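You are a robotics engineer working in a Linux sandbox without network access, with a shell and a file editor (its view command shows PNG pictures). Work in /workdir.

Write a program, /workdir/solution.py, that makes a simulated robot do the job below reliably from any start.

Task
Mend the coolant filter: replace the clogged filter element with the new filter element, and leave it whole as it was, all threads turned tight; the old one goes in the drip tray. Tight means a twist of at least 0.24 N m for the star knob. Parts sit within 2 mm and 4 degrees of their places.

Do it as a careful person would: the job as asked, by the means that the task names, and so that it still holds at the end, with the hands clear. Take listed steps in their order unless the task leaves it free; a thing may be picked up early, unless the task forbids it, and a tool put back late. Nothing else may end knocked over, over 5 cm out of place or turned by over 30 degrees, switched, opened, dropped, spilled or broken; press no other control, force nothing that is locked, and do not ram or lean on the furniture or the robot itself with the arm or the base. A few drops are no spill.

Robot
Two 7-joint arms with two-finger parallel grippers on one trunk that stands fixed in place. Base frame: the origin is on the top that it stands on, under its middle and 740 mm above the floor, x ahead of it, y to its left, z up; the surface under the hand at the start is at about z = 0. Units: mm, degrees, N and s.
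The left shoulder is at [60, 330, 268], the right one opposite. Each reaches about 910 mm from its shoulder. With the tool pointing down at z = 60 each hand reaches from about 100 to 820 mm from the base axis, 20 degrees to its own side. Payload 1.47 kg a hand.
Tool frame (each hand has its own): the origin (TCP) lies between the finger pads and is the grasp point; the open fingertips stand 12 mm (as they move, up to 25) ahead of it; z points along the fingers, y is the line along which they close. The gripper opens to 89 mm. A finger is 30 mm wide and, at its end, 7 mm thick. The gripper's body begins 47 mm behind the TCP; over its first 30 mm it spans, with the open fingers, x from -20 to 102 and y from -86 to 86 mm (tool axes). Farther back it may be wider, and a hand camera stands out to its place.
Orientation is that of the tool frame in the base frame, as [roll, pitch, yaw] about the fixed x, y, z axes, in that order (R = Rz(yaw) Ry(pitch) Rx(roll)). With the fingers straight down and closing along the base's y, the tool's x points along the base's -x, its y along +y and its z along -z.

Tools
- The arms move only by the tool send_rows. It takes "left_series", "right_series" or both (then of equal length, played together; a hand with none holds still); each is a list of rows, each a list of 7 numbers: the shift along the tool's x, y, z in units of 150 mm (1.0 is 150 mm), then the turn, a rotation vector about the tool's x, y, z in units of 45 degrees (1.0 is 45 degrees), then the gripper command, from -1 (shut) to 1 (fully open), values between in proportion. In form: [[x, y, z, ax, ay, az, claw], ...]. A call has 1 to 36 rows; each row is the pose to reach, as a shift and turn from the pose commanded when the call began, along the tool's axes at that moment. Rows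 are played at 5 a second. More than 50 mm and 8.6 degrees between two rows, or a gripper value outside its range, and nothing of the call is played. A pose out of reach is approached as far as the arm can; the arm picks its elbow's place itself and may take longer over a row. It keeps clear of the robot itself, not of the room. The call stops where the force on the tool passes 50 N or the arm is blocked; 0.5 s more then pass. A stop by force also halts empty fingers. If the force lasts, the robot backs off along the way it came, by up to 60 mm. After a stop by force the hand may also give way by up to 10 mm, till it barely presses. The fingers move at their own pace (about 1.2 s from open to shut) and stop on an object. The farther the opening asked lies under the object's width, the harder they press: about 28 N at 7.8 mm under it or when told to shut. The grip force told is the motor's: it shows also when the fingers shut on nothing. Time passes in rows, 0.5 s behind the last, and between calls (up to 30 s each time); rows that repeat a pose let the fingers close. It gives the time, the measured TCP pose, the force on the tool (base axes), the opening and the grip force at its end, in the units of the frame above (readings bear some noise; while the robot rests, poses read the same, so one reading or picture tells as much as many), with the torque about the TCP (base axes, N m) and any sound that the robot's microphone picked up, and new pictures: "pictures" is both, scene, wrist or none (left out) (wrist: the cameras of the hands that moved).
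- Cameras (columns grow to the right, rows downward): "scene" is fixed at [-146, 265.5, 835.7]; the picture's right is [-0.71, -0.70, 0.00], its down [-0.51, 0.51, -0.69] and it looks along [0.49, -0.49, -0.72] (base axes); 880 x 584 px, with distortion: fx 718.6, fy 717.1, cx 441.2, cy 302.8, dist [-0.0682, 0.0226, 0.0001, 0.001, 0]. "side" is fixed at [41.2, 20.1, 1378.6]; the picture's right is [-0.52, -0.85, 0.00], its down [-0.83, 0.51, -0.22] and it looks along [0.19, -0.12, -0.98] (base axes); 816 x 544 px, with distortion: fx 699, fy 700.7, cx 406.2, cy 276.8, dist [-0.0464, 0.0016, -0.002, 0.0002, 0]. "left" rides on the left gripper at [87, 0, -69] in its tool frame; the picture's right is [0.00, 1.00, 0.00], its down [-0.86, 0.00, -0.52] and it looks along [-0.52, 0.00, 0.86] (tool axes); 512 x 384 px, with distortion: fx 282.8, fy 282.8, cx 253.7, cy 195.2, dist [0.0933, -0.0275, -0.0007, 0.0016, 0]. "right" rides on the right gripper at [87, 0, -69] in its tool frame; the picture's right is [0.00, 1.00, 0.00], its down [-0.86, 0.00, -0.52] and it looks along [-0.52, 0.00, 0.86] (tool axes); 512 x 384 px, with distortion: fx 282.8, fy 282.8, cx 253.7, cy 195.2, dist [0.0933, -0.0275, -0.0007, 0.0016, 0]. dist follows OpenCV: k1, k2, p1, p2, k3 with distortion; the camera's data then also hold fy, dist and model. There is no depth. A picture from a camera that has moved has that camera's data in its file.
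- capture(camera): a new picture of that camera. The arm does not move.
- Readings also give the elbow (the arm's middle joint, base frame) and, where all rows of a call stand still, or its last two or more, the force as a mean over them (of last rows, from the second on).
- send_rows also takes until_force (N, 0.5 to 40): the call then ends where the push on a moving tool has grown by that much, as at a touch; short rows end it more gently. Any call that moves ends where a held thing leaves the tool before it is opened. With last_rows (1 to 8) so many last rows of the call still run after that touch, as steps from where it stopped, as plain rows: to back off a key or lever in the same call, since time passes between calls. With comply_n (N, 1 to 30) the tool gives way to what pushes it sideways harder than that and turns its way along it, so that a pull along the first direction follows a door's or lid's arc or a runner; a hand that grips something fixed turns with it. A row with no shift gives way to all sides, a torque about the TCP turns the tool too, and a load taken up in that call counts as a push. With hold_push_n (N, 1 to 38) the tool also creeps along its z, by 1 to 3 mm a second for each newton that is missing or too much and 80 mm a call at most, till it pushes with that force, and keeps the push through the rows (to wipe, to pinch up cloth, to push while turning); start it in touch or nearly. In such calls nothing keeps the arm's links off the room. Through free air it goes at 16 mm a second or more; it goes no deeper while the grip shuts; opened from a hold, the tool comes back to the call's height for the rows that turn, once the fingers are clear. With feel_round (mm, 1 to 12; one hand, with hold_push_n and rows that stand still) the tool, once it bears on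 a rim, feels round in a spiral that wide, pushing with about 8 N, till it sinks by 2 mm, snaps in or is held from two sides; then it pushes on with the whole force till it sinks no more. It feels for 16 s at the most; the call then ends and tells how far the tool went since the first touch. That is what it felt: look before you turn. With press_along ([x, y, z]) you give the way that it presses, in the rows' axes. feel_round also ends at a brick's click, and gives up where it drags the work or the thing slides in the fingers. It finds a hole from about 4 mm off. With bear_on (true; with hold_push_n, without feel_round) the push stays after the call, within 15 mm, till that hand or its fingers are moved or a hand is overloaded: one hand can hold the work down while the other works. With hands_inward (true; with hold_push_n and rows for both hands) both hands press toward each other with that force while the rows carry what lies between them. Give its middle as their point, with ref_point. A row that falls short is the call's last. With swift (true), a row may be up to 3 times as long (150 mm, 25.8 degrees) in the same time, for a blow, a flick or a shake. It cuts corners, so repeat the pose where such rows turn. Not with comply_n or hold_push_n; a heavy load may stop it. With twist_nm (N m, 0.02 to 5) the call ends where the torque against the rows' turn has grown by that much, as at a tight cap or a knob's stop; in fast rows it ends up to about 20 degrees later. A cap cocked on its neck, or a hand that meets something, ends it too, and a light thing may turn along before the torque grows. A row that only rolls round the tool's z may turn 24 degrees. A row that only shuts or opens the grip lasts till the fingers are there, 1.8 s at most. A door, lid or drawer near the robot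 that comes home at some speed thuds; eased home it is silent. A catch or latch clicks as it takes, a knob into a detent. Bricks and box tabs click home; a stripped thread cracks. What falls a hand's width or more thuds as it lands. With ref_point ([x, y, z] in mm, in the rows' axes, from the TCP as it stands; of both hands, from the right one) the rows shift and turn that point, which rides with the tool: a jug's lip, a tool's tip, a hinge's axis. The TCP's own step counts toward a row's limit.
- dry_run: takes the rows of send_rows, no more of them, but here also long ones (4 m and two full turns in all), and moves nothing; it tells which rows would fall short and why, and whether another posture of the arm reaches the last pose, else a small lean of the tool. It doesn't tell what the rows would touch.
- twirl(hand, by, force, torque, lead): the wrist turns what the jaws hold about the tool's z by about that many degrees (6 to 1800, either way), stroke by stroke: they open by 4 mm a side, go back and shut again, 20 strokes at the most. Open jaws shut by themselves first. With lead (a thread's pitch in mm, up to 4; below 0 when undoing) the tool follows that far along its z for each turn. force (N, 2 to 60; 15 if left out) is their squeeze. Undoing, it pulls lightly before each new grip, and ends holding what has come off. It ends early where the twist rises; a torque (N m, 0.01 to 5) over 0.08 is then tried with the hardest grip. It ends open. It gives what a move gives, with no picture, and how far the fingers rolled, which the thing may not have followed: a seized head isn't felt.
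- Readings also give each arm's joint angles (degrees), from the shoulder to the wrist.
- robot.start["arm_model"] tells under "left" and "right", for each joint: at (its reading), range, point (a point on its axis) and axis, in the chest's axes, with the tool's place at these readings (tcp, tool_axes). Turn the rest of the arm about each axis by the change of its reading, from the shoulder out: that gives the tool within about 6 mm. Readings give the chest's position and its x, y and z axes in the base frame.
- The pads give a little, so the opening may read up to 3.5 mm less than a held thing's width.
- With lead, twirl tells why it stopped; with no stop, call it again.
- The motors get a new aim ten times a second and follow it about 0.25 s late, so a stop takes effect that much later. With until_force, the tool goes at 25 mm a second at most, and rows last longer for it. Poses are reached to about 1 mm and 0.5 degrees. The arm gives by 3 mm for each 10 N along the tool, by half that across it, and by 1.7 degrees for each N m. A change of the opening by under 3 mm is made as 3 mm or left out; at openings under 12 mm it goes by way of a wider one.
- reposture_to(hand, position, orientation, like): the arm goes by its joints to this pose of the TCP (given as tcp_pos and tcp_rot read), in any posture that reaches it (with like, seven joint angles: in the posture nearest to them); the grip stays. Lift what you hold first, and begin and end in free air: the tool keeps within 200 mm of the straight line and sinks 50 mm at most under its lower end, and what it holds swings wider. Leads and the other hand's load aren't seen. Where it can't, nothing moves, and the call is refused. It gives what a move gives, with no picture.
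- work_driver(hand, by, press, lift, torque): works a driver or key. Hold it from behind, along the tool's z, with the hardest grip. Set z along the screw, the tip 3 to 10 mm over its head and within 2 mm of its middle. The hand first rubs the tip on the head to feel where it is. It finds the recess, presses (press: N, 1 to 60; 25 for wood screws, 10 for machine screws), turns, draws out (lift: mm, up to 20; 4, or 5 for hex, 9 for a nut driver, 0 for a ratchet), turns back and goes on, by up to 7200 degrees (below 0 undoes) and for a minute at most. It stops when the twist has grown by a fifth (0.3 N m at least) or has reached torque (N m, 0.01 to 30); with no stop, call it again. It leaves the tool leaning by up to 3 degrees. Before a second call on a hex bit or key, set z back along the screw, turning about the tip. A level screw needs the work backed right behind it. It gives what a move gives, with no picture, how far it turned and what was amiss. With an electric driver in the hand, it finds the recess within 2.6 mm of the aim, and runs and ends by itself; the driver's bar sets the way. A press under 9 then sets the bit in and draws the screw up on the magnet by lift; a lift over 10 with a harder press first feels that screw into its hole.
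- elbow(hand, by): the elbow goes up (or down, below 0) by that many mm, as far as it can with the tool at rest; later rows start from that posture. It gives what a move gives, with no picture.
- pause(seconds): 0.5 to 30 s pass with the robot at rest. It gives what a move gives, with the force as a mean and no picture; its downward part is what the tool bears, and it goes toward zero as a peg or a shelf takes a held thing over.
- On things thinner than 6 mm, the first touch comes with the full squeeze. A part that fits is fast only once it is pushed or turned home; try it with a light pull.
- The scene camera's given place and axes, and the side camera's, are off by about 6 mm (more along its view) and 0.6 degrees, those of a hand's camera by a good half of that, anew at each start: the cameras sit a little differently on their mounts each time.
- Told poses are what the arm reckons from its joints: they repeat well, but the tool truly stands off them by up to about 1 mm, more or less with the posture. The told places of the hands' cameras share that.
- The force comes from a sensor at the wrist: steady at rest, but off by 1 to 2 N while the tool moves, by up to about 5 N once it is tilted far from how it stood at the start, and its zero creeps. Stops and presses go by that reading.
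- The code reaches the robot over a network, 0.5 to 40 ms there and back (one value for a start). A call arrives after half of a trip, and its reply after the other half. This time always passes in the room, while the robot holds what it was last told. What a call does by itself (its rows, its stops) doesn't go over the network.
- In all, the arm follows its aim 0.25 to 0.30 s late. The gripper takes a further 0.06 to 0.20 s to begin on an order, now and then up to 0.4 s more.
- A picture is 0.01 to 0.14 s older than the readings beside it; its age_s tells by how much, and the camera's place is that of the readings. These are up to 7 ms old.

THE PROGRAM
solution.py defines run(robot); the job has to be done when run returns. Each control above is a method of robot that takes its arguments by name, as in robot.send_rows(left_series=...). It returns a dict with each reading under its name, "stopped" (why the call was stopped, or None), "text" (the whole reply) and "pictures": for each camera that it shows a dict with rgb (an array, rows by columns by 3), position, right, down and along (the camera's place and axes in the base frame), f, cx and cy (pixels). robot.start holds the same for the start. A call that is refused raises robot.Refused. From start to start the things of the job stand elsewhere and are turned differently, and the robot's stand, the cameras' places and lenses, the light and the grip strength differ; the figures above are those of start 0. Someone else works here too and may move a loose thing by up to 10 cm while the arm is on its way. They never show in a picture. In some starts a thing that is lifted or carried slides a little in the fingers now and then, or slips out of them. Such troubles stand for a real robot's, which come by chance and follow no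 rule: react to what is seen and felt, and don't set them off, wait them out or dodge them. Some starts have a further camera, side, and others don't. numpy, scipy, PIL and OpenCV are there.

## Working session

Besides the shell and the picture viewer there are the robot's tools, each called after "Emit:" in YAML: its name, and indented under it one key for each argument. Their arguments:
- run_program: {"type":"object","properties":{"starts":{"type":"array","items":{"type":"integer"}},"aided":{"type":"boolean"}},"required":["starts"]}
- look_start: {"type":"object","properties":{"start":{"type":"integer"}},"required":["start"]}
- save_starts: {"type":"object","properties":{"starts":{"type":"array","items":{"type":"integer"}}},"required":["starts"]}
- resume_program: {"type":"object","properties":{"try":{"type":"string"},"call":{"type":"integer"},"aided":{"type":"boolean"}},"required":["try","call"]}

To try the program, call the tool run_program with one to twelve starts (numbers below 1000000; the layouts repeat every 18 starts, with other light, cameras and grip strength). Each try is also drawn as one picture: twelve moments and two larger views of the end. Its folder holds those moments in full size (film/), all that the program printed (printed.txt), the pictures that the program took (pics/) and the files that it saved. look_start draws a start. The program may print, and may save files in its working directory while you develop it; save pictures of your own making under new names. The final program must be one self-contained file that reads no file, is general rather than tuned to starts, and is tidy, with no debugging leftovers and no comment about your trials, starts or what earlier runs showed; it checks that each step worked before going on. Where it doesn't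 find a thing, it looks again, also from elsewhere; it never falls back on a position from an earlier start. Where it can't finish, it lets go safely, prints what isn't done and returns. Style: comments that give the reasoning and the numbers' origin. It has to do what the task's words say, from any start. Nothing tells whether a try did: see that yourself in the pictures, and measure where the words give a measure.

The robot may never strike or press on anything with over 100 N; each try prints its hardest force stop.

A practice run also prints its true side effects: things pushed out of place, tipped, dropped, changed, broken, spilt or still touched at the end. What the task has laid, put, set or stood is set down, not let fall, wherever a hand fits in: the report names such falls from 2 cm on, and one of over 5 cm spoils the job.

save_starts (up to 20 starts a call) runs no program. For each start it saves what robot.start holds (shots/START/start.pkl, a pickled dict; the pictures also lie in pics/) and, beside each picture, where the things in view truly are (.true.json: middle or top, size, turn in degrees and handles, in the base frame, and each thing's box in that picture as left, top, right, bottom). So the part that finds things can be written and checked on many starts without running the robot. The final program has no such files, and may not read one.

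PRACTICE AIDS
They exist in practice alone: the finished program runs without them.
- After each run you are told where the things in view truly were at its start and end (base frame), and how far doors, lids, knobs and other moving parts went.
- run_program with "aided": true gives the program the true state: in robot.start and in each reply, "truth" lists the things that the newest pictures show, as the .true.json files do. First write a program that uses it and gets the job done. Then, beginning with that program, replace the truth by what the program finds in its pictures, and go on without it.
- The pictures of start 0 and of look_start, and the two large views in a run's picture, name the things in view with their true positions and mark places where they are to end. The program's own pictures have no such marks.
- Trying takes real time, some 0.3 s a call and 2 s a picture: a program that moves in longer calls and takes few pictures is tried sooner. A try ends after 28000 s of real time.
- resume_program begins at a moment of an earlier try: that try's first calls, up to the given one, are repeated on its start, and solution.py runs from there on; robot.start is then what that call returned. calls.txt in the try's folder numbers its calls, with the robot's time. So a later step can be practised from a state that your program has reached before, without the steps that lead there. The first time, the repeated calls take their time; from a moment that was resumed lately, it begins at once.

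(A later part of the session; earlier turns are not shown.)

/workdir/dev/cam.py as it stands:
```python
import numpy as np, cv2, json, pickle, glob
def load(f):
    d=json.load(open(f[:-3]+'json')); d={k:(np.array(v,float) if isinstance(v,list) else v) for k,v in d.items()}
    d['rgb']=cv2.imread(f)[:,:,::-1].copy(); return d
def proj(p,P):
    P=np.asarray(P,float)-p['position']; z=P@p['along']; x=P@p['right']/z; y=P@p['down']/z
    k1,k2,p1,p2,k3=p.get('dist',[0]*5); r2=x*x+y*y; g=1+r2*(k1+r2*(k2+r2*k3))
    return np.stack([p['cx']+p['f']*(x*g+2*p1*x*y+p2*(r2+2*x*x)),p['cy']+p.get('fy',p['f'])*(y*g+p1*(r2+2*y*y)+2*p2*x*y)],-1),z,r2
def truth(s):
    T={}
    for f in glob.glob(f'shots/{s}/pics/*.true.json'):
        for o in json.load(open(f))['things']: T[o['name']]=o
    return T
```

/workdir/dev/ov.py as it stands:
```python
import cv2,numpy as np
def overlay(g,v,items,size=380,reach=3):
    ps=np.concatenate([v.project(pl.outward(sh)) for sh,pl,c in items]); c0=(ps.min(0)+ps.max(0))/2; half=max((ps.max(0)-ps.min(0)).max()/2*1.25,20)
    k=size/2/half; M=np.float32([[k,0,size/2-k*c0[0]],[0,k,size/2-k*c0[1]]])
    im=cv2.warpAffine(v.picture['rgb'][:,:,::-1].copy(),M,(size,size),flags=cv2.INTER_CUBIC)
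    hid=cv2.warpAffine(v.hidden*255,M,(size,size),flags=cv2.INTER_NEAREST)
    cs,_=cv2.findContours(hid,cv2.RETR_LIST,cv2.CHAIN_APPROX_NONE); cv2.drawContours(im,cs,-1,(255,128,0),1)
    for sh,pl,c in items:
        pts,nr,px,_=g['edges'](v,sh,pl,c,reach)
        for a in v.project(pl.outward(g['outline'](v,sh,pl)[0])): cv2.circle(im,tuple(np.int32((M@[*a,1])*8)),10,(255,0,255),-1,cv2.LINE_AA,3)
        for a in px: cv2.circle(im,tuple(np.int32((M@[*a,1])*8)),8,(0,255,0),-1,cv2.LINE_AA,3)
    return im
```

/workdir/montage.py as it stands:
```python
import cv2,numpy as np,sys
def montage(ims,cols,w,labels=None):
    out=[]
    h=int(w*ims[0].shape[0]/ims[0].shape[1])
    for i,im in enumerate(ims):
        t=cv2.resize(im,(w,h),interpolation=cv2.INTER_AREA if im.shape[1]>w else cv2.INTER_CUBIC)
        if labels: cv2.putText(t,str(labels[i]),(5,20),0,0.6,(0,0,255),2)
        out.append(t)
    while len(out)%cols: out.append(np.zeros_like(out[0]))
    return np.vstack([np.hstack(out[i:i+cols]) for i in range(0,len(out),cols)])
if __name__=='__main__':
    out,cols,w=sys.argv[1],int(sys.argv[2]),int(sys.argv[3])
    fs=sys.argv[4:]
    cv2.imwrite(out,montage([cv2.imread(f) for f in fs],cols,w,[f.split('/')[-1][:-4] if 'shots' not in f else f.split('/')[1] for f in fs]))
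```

```bash
cd /workdir && grep -n "Screwing" runs/025_start116/log.txt; awk '/Screwing/{f=1} f' runs/025_start116/log.txt | cut -c1-175 | head -90; echo; awk '/INJ OLD P.465/{f=1} f' runs/025_start115/log.txt | cut -c1-175 | head -36
```

```text
197:Screwing the star knob tight
Screwing the star knob tight
> pick KNOB call 342
   lastlook KNOB match 0.79 shift [ 1.5 -0.2]
 reach_for KNOB = None P(486.6 -114.2 0.0 y25 t0.0) q[  22   21    4  127   -3   33 -175] lean -0
> screw_on call 351
 > start_thread call 351
  bring_over ([ 348.1 -233.7  128. ]) (0) (0) 30 = P(348.4 -233.3 158.7 y20 t0.2)  q[ 18 -31   1 152   0  59  -2]
   #355 send_rows t795 P(348.7 -232.6 157.8 y20 t0.4) op 34.0 F [-0.3  0.4  0.3] stopped in row 11 TOUCH  
  lower P(348.4 -233.3 158.7 y20 t0.2) = -0.93 
  #356 send_rows t797 P(349.0 -232.7 155.7 y-40 t0.1) op 34.0 F [0.8 1.1 1.9]   
   #359 send_rows t804 P(348.5 -232.8 158.0 y20 t0.4) op 34.0 F [-0.6  0.3  0. ] stopped in row 11 TOUCH  
  lower P(348.4 -233.3 158.7 y20 t0.2) = -0.73 
  #360 send_rows t806 P(348.4 -233.2 156.3 y-40 t0.8) op 34.0 F [1.1 1.9 1.5]   
   #363 send_rows t814 P(348.5 -232.8 158.0 y20 t0.1) op 34.0 F [-0.2  0.1  0.2] stopped in row 11 TOUCH  
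  lower P(348.4 -233.3 158.7 y20 t0.2) = -0.73 
  #364 send_rows t816 P(348.7 -232.9 155.9 y-40 t0.2) op 34.0 F [0.8 1.6 1.3]   
 ! start_thread Trouble the knob does not catch the thread
! screw_on Trouble the knob does not catch the thread
> park call 366
 bring_over .. .. (0.00) 45.14 30 = P(410.2 -99.6 30.7 y30 t0.2)  q[ 34   5   0 139   0  36   3]
  #371 send_rows t828 P(410.7 -99.3 30.9 y30 t0.1) op 34.0 F [ 0.1 -0.5  0.6] stopped in row 11 TOUCH  
 lower P(410.2 -99.6 30.7 y30 t0.2) = 0.17 
 let_go = P(410.4 -99.8 0.2 y-150 t0.4) 
> pick KNOB call 373
      SEEN star knob [410.0, -97.0, 14.0] tilt 51 None
   lastlook KNOB match 0.76 shift None
 reach_for KNOB = None P(413.5 -98.2 0.0 y-150 t0.0) q[ 32  13   1 139   0  28   4] lean 0
> screw_on call 381
 > start_thread call 381
  bring_over ([ 348.1 -233.7  128. ]) (0) (0) 30 = P(348.4 -233.4 158.9 y20 t0.0)  q[ 17 -31   1 152   1  59  -2]
   #386 send_rows t847 P(348.2 -232.8 156.9 y20 t0.2) op 34.0 F [-0.2  0.1  0.3] stopped in row 12 TOUCH  
  lower P(348.4 -233.4 158.9 y20 t0.0) = -2.00 
  #387 send_rows t849 P(348.3 -233.9 156.6 y-40 t0.4) op 34.0 F [ 1.5 -2.1  2.7]   
   #390 send_rows t857 P(348.4 -233.6 157.0 y20 t0.4) op 34.0 F [-0.2  0.   0.2] stopped in row 12 TOUCH  
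  lower P(348.4 -233.4 158.9 y20 t0.0) = -1.90 
  #391 send_rows t859 P(348.6 -234.1 156.5 y-40 t0.3) op 34.0 F [ 1.2 -2.9  2.6]   
   #394 send_rows t866 P(348.0 -233.2 157.1 y20 t0.1) op 34.0 F [-0.3  0.   0.3] stopped in row 13 TOUCH  
  lower P(348.4 -233.4 158.9 y20 t0.0) = -1.80 
  #395 send_rows t868 P(348.7 -234.1 156.5 y-40 t0.5) op 34.0 F [ 1.3 -1.5  3. ]   
 ! start_thread Trouble the knob does not catch the thread
! screw_on Trouble the knob does not catch the thread
> park call 397
INJ KNOB P(389.5 -166.8 145.7 y-5 t1.4)
  #400 send_rows t876 P(389.6 -167.0 155.6 y-5 t26.2) op 41.6 F [ 0.2 -0.2 -0.1]  ['heard: thud'] 
 ! bring_over Lost the star knob slipped out
! park Lost the star knob slipped out
> locate KNOB call 403
      MOVED star knob [359.0, -74.0, 11.0] tilt 180 [410. -97.  14.]
   find_pose 5 4 views [360.4 -74.3] (0.85 P(361.3 -74.3 22.4 y-153 t0.1)) 
locate KNOB = None P(361.3 -74.3 22.4 y-153 t0.1) mid [361.3 -74.3  11.5] az -153 TRUE star knob[359, -74, 11]/168/180
> pick KNOB call 418
 reach_for KNOB = None P(361.3 -74.3 22.4 y-153 t0.1) q[ 57  26   0 121 -33  65 -28] lean 40
> park call 426
 bring_over .. .. (90.00) 80.36 30 = P(400.4 -83.3 27.7 y-60 t50.5)  q[ 58  19  -1 122 -45  74 144]
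  #430 send_rows t932 P(400.7 -83.0 27.2 y-60 t50.7) op 40.0 F [0.7 0.7 1.7] stopped in row 10 TOUCH  
 lower P(400.4 -83.3 27.7 y-60 t50.5) = -0.49 
 let_go = P(404.9 -90.3 18.6 y30 t89.8) 
! park Lost the star knob may not stand as it should
> locate KNOB call 432
      SEEN star knob [409.0, -99.0, 17.0] tilt 90 None
   find_pose 6 4 views [ 413.1 -103.5] (0.81 P(404.7 -89.4 17.3 y-61 t90.0)) 
locate KNOB = None P(404.7 -89.4 17.3 y-61 t90.0) mid [410.  -98.9  17.3] az -61 TRUE star knob[409, -99, 17]/29/90
> pick KNOB call 447
 reach_for KNOB = None P(404.7 -89.4 17.3 y-61 t90.0) q[ 28  13   2 139  20  30  72] lean 10
> park call 455
 ! bring_over NoRoom the hand has no room
 bring_over .. .. (10.00) 93.79 30 = P(318.9 -45.7 23.3 y150 t69.7)  q[  20   29    0  116   46   94 -154]
  #460 send_rows t992 P(319.1 -44.8 23.3 y150 t69.6) op 39.7 F [ 0.2 -2.1  3.2] stopped in row 11 TOUCH  
 lower P(318.9 -45.7 23.3 y150 t69.7) = -0.03 
 let_go = P(311.9 -40.1 3.5 y150 t10.1) 
! park Lost the star knob may not stand as it should
> locate KNOB call 462
      SEEN star knob [314.0, -43.0, 11.0] tilt 0 None
   find_pose 7 4 views [315.7 -43.8] (0.87 P(315.8 -43.1 -0.7 y165 t0.0)) 
locate KNOB = None P(315.8 -43.1 0.0 y0 t0.0) mid [315.8 -43.1  10.9] az 0 TRUE star knob[314, -43, 11]/-90/0
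> pick KNOB call 477
   lastlook KNOB match 0.89 shift [0.3 0. ]
 reach_for KNOB = None P(315.3 -42.8 0.0 y-0 t0.0) q[ 45   7   3 147  -1  26 -11] lean 0
> screw_on call 486
 > start_thread call 486
  bring_over ([ 348.1 -233.7  128. ]) (0) (0) 30 = P(348.6 -234.3 158.6 y20 t0.0)  q[ 18 -31   0 152   0  59  -2]
   #491 send_rows t1045 P(347.4 -232.7 158.2 y20 t0.1) op 34.3 F [-0.4  4.   0.6] stopped in row 10 TOUCH  
  lower P(348.6 -234.3 158.6 y20 t0.0) = -0.40 
  #492 send_rows t1047 P(347.3 -233.9 157.9 y-40 t0.2) op 34.3 F [-2.6  1.1  1.6]   
  #493 send_rows t1049 P(347.3 -233.9 157.9 y-40 t0.2) op 34.3 F [-3.2  1.6  2.1] stopped in row 4 TOUCH  
 #494 twirl t1078 P(346.4 -232.9 156.6 y-41 t0.3) op 51.3 F [ 0.2 -0.1  0. ]  ['fingers rolled: 360.0', 'strokes: 4'] [  4 -29  15 156   9  53  52]
 #495 twirl t1108 P(347.1 -233.1 155.0 y-41 t1.0) op 51.3 F [ 0.5  0.  -0.2]  ['fingers rolled: 360.0', 'strokes: 4'] [  3 -28  16 155   9  53  52]
 #496 twirl t1140 P(346.7 -233.0 153.2 y-41 t1.1) op 51.3 F [0.4 0.1 0.1]  ['fingers rolled: 360.0', 'strokes: 4'] [  1 -28  18 155  10  53  52]
 #497 twirl t1171 P(346.5 -232.5 151.9 y-41 t1.2) op 51.3 F [ 0.2 -0.2  0.1]  ['fingers rolled: 360.0', 'strokes: 4'] [  0 -28  19 156  10  53  52]
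 #498 twirl t1202 P(346.9 -232.9 151.1 y-41 t1.0) op 51.3 F [ 0.4 -0.2  0.3]  ['fingers rolled: 360.0', 'strokes: 4'] [  1 -28  18 156  10  52  52]

INJ OLD P(465.9 -110.2 154.0 y0 t0.2)
  #208 send_rows t511 P(466.1 -109.6 164.2 y0 t20.6) op 50.0 F [0.  0.2 0.1]  ['heard: thud'] 
 ! bring_over Lost the clogged element slipped out
! discard Lost the clogged element slipped out
> locate OLD call 211
      SEEN clogged filter element [450.0, -125.0, 32.0] tilt 180 None
   find_pose 4 4 views [ 449.4 -126.1] (0.79 P(448.3 -124.1 4.2 y-151 t0.0)) 
locate OLD = None P(448.3 -124.1 4.2 y-151 t0.0) mid [ 448.3 -124.1   32.2] az 29 TRUE clogged e[450, -125, 32]/-89/180
> pick OLD call 230
 reach_for OLD = None P(448.3 -124.1 4.2 y-151 t0.0) q[ 18  11  10 134  -3  35  21] lean 0
> park call 238
 bring_over .. .. (-0.00) 45.18 30 = P(400.5 -299.8 60.3 y0 t0.3)  q[  6 -13  -2 153  -1  40   6]
  #242 send_rows t567 P(401.0 -299.6 60.2 y0 t0.1) op 41.6 F [-0.1  0.1  0.2] stopped in row 11 TOUCH  
 lower P(400.5 -299.8 60.3 y0 t0.3) = -0.06 
 let_go = P(400.8 -299.8 -0.0 y-160 t0.3) 
> pick OLD call 244
      SEEN clogged filter element [402.0, -299.0, 28.0] tilt 180 None
   lastlook OLD match 0.91 shift [-0.4  0. ]
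 reach_for OLD = None P(400.4 -298.1 0.0 y-160 t0.0) q[  6  -5  -1 155   0  30   5] lean 0
> discard call 253
 bring_over ([ 466.9 -109.6    4. ]) (0) (0 10 -10 20) 90 = P(467.3 -109.4 64.6 y-20 t0.0)  q[ 29   4   0 125   0  51  48]
  #259 send_rows t590 P(467.5 -109.2 64.5 y-20 t0.2) op 41.6 F [-0.2  0.1  0.4] stopped in row 11 TOUCH  
 lower P(467.3 -109.4 64.6 y-20 t0.0) = -0.07 
 let_go = P(466.9 -109.2 4.0 y180 t0.3) 
Fitting the new element
> pick NEW call 262
   lastlook NEW match 0.80 shift [-0.4  0. ]
 reach_for NEW = None P(220.1 -68.7 0.0 y0 t0.0) q[  2 -22  63 160  36  35  13] lean -0
> thread call 271
 bring_over ([229.9 140.8  36. ]) (0) (0) 117 = P(229.9 140.8 95.9 y80 t0.3)  q[ 69   7   1 112   0  62 -10]
  #277 send_rows t620 P(229.7 140.8 143.5 y80 t0.2) op 41.6 F [-0.2 -0.4 -0.4] stopped in row 3 TOUCH  
  #278 send_rows t621 P(230.1 140.8 142.8 y80 t0.2) op 41.6 F [ 0.   0.  -0.6] stopped in row 4 TOUCH  
 lower P(229.9 140.8 95.9 y80 t0.3) 102 = 46.93 
 #279 send_rows t628 P(230.4 138.2 95.7 y80 t1.5) op 41.6 F [-0.1  0.1  0.3] stopped in row 2 (right hand): it sank and bears again, or is held from two sides ['the right tool
  #280 send_rows t629 P(230.3 138.4 95.9 y80 t1.1) op 41.6 F [-0.3  0.   0.6] stopped in row 2 TOUCH  
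 lower P(230.4 138.2 95.9 y80 t0.3) 92 = 0.03 
```

```bash
cd /workdir && grep -H "^INJ OLD" runs/025_*/log.txt; grep -h "lastlook" runs/02[015]_*/log.txt | awk '{k=$2; n[k]++; if ($0 ~ /None/) m[k]++} END {for (k in n) print k, n[k], m[k]+0}'; grep -H "lastlook.*None" runs/02[015]_*/log.txt; ls runs/025_start115; cat runs/025_start115/printed.txt
```

```text
runs/025_start111/log.txt:INJ OLD P(602.3 -184.8 327.2 y60 t0.5)
runs/025_start111/log.txt:INJ OLD P(256.0 127.1 290.2 y-45 t27.2)
runs/025_start111/log.txt:INJ OLD P(399.9 180.6 105.2 y60 t0.2)
runs/025_start115/log.txt:INJ OLD P(344.3 16.5 309.6 y46 t0.1)
runs/025_start115/log.txt:INJ OLD P(465.9 -110.2 154.0 y0 t0.2)
NEW 21 1
PLATE 42 0
HOUSING 46 2
OLD 30 1
COLLAR 43 0
KNOB 47 3
runs/021_start101/log.txt:   lastlook OLD match 0.05 shift None
runs/021_start104/log.txt:   lastlook KNOB match 0.67 shift None
runs/021_start105/log.txt:   lastlook NEW match 0.00 shift None
runs/021_start108/log.txt:   lastlook HOUSING match 0.00 shift None
runs/025_start104/log.txt:   lastlook KNOB match 0.80 shift None
runs/025_start116/log.txt:   lastlook HOUSING match 0.73 shift None
runs/025_start116/log.txt:   lastlook KNOB match 0.76 shift None
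calls.txt
film
film.png
log.txt
pics
pose1.pkl
pose2.pkl
pose3.pkl
pose4.pkl
pose5.pkl
pose6.pkl
printed.txt
solution.py
Done: the new element is in, the knob is tight and the clogged element is in the tray.
cpu 34
```

```bash
cd /workdir && awk '/INJ NEW/{f=1} f' runs/025_start119/log.txt | cut -c1-175 | head -12; cat dev/v_pose.py dev/t_pose.py dev/common.py; python3 - <<'E'
import cv2,numpy as np
ims=[cv2.imread('runs/025_start119/pics/%s_right.png'%n) for n in ('175','177','180','182','184','186')]
cv2.imwrite('v/a.png',np.vstack([np.hstack(ims[:3]),np.hstack(ims[3:])]))
E
```

```text
INJ NEW P(265.4 -135.8 212.7 y34 t9.8)
  #145 send_rows t386 P(266.4 -134.8 223.0 y34 t33.3) op 50.0 F [-0.4 -0.4  0.3]  ['heard: thud'] 
 ! bring_over Lost the new element slipped out
! thread Lost the new element slipped out
> locate NEW call 148
      MOVED new filter element [313.0, -102.0, 21.0] tilt 90 [ 220. -236.   28.]
      SEEN pressure plate [242.0, 33.0, 7.0] tilt 0 None
! locate Trouble the new element is nowhere to be seen
> locate NEW call 171
! locate Trouble the new element is nowhere to be seen
> locate NEW call 194
! locate Trouble the new element is nowhere to be seen
import sys; sys.path.insert(0,'dev')
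from t_pose import *
from PIL import Image
rows=[]
for f in sys.argv[1:]:
    d,views,floor=loadp(f); part=P[d['part']]; m,p=find_pose(views,part,d['xy'],floor); row=[]
    print(f,round(m,2),p and round(p.tilt))
    for v in views:
        img=v.picture['rgb'].copy(); img=np.clip(img*1.0,0,255).astype(np.uint8); S=3
        c=v.project(at(d['xy'],10))[0].astype(int); h=int(max(50,part.height*1.1))
        big=cv2.resize(img,None,fx=S,fy=S,interpolation=cv2.INTER_CUBIC)
        def draw(mask,col):
            cs,_=cv2.findContours(cv2.resize(np.uint8(mask),None,fx=S,fy=S,interpolation=cv2.INTER_NEAREST),cv2.RETR_LIST,cv2.CHAIN_APPROX_NONE); cv2.drawContours(big,cs,-1,col,1)
        draw(v.hidden>0,(0,0,255)); draw(v.mask(part.colour),(255,0,0))
        if p: draw(v.cover(*(p.outward(x) for x in part.pieces)),(0,255,0))
        big=cv2.copyMakeBorder(big,900,900,900,900,0); x,y=np.clip(c,-100,600)*S+900
        row.append(cv2.resize(big[y-h*S:y+h*S,x-h*S:x+h*S],(300,300)))
    rows.append(np.hstack(row+[np.zeros((300,300,3),np.uint8)]*(4-len(row))))
Image.fromarray(np.vstack(rows)).save('v/a.png')
import sys; sys.path.insert(0,'dev')
from common import *
P=dict(KNOB=KNOB,COLLAR=COLLAR,HOUSING=HOUSING,PLATE=PLATE,OLD=OLD,NEW=NEW)
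def loadp(f):
    d=pickle.load(open(f,'rb')); views=[]
    for item in d['views']:
        v=View(item[0],d['mount']); v.hidden=item[1]
        if len(item)>2: v.darkness=item[2].astype(np.float32)
        views.append(v)
    fl=Place(*d['filter']); tr=Place(*d['tray'])
    return d,views,(lambda p: 6 if within(fl,BASE_PLATE,p) else 4*within(tr,TRAY,p))
if __name__=='__main__':
  for f in sorted(sum((glob.glob(a) for a in sys.argv[1:]),[])):
    try: d,views,floor=loadp(f)
    except Exception as e: print(f,'old',e); continue
    part=P[d['part']]; t=time.time(); m,p=find_pose(views,part,d['xy'],floor)
    tr=d['truth'][0] if d['truth'] else {}
    print(f[5:],d['part'],len(views),'m %.2f'%m,p and ('tilt %.0f az %.0f mid %s'%(p.tilt,bearing(p.rot[:,2]),p.outward(part.middle).round(1))),'TRUE',tr.get('centre'),tr.get('tilt'),'%.1fs'%(time.time()-t))
import sys,time,pickle,glob; sys.path.insert(0,'dev'); sys.path.insert(0,'.')
exec(''.join(open(f).read() for f in sorted(glob.glob('/workdir/src/*.py'))))
from cam import load
from montage import montage
from ov import overlay
np.set_printoptions(precision=2,suppress=True,linewidth=190)
CAM=Place(np.array([87,0,-69.]),np.array([[0,1,0],[-.8572,0,-.515],[-.515,0,.8572]]).T)
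def toolof(p): return Place(p['position'],np.array([p['right'],p['down'],p['along']]).T)*CAM.inverse()
class FA:
    def __init__(s,p,op): s.tool=toolof(p); s.opening=op; s.load=None
def vw(run,n,op,m):
    p=load(f'runs/{run}/pics/{n:03d}_right.png'); return Job.masked(type('J',(),{'mount':m}),p,FA(p,op))
```

View /workdir/v/a.png

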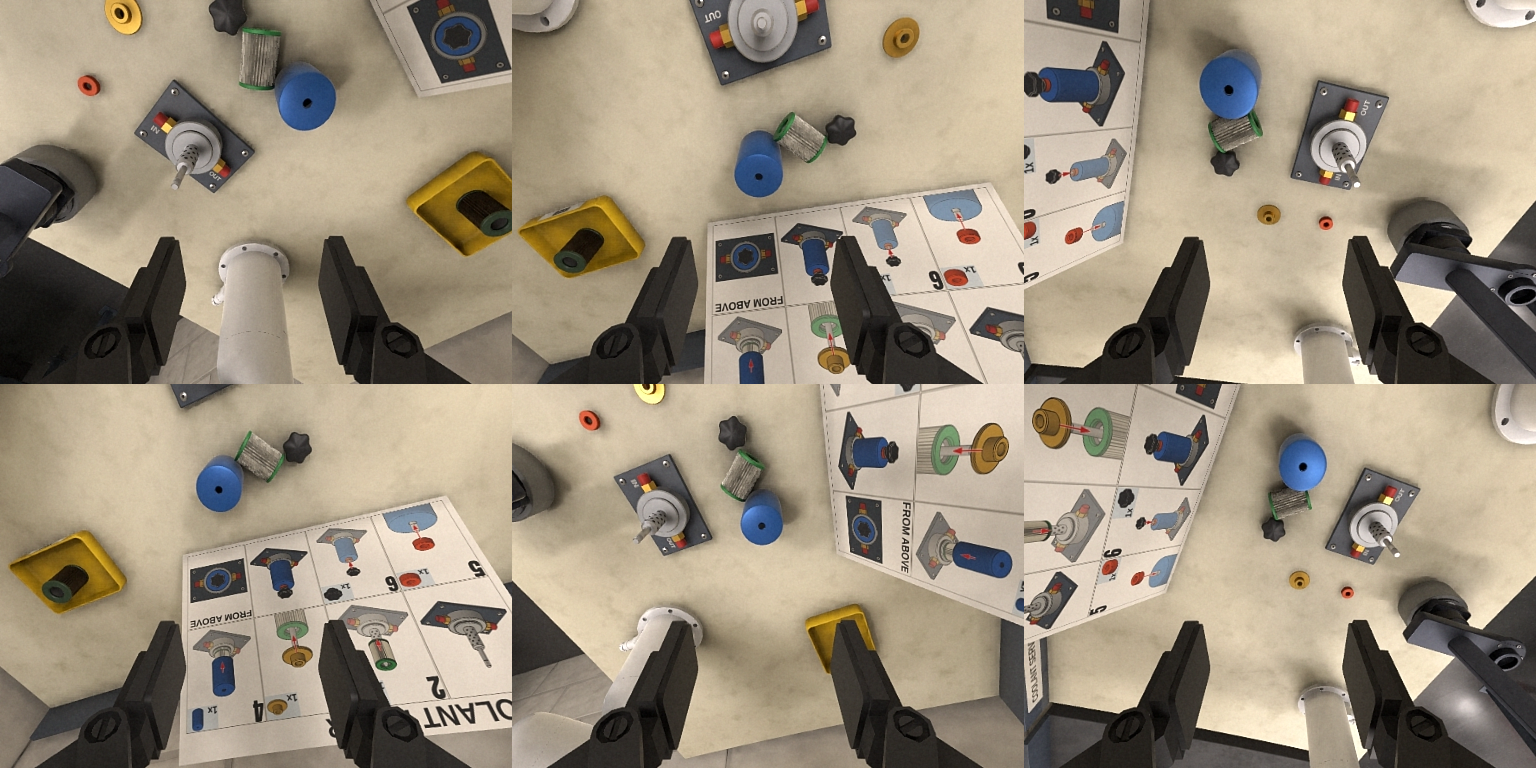

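```bash
cd /workdir && python3 dev/v_pose.py runs/025_start114/pose3.pkl runs/025_start114/pose1.pkl runs/025_start114/pose7.pkl; python3 dev/t_pose.py runs/025_start114/pose3.pkl; grep -h "MOVED drip" runs/02[015]_*/log.txt | head; grep -h "MOVED" runs/02[01]_*/log.txt | wc -l
```

```text
runs/025_start114/pose3.pkl 0.57 180
runs/025_start114/pose1.pkl 0.5 50
runs/025_start114/pose7.pkl 0.52 179
025_start114/pose3.pkl KNOB 4 m 0.57 tilt 180 az -149 mid [238.4 -96.8  12.3] TRUE [244.0, -96.0, 15.0] 166 1.1s
      MOVED drip tray [265.0, -281.0, 15.0] tilt 0 [ 270. -286.   15.]
      MOVED drip tray [616.0, -197.0, 15.0] tilt 0 [ 612. -201.   15.]
      MOVED drip tray [121.0, 199.0, 20.0] tilt 3 [ 616. -197.   15.]
      MOVED drip tray [120.0, 204.0, 20.0] tilt 3 [121. 199.  20.]
63Traceback (most recent call last):
  File "/workdir/dev/v_pose.py", line 19, in <module>
    Image.fromarray(np.vstack(rows)).save('v/a.png')
                    ~~~~~~~~~^^^^^^
    return _nx.concatenate(arrs, 0, dtype=dtype, casting=casting)
           ~~~~~~~~~~~~~~~^^^^^^^^^^^^^^^^^^^^^^^^^^^^^^^^^^^^^^^
ValueError: all the input array dimensions except for the concatenation axis must match exactly, but along dimension 1, the array at index 0 has size 1200 and the array at index 2 has size 2700
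```

View /workdir/v/a.png

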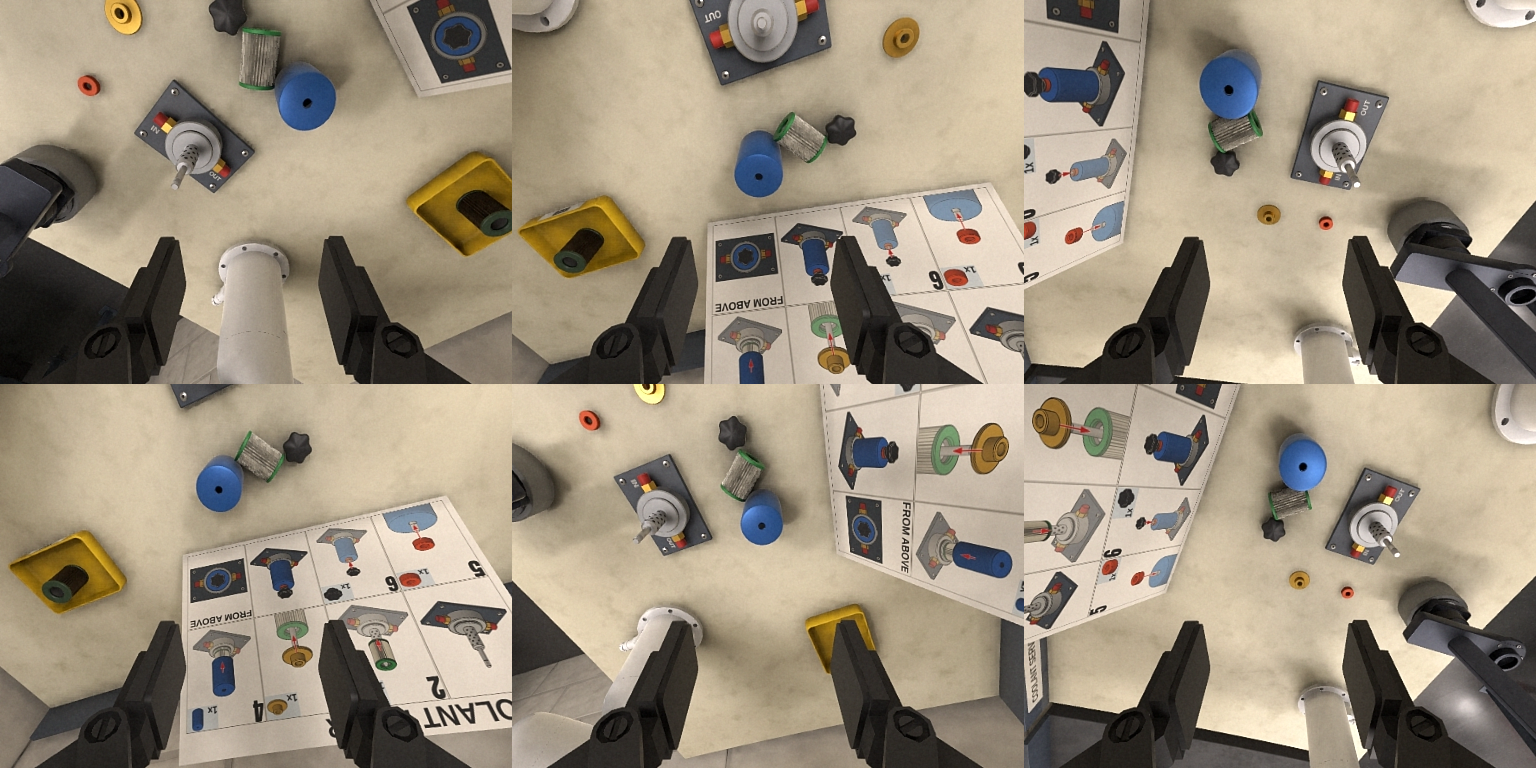

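```bash
cd /workdir && sed -i 's/    for v in views:/    for v in views[:4]:/' dev/v_pose.py && python3 dev/v_pose.py runs/025_start114/pose3.pkl runs/025_start114/pose1.pkl; grep -h "MOVED" runs/02[01]_*/log.txt | awk '{print $2,$3}' | sort | uniq -c; grep -H "MOVED new" runs/02[015]_*/log.txt | cut -c1-150 | head -20
```

```text
runs/025_start114/pose3.pkl 0.57 180
runs/025_start114/pose1.pkl 0.5 50
      3 clogged filter
     12 filter housing
     12 new filter
     12 pressure plate
     11 sealing collar
     13 star knob
runs/021_start100/log.txt:      MOVED new filter element [347.0, -233.0, 64.0] tilt 0 [ 523. -259.   28.]
runs/021_start101/log.txt:      MOVED new filter element [180.0, -110.0, 64.0] tilt 0 [ 220. -236.   28.]
runs/021_start102/log.txt:      MOVED new filter element [230.0, 40.0, 64.0] tilt 0 [ 236. -122.   28.]
runs/021_start103/log.txt:      MOVED new filter element [130.0, 140.0, 64.0] tilt 0 [222.  52.  28.]
runs/021_start104/log.txt:      MOVED new filter element [80.0, 190.0, 64.0] tilt 0 [132. -69.  28.]
runs/021_start105/log.txt:      MOVED new filter element [112.0, -167.0, 28.0] tilt 0 [ 200. -134.   28.]
runs/021_start105/log.txt:      MOVED new filter element [180.0, -10.0, 64.0] tilt 0 [ 112. -167.   28.]
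runs/021_start106/log.txt:      MOVED new filter element [180.0, 40.0, 64.0] tilt 0 [210. -85.  28.]
runs/021_start108/log.txt:      MOVED new filter element [180.0, -10.0, 64.0] tilt 0 [ 221. -162.   28.]
runs/021_start109/log.txt:      MOVED new filter element [230.0, 140.0, 64.0] tilt 0 [152. 147.  28.]
runs/021_start110/log.txt:      MOVED new filter element [230.0, 140.0, 64.0] tilt 0 [366. 119.  28.]
runs/021_start6/log.txt:      MOVED new filter element [180.0, -60.0, 64.0] tilt 0 [ 148. -184.   28.]
runs/025_start103/log.txt:      MOVED new filter element [130.0, 140.0, 64.0] tilt 0 [222.  52.  28.]
runs/025_start107/log.txt:      MOVED new filter element [276.0, -233.0, 64.0] tilt 0 [ 230. -129.   28.]
runs/025_start111/log.txt:      MOVED new filter element [366.0, 90.0, 28.0] tilt 0 [327. 100.  28.]
runs/025_start112/log.txt:      MOVED new filter element [180.0, 190.0, 64.0] tilt 0 [337. 109.  28.]
runs/025_start113/log.txt:      MOVED new filter element [285.0, -57.0, 28.0] tilt 0 [229.   2.  28.]
runs/025_start115/log.txt:      MOVED new filter element [230.0, 140.0, 64.0] tilt 0 [222. -70.  28.]
runs/025_start116/log.txt:      MOVED new filter element [347.0, -233.0, 64.0] tilt 0 [ 290. -309.   28.]
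runs/025_start117/log.txt:      MOVED new filter element [180.0, -10.0, 64.0] tilt 0 [ 100. -136.   28.]
```

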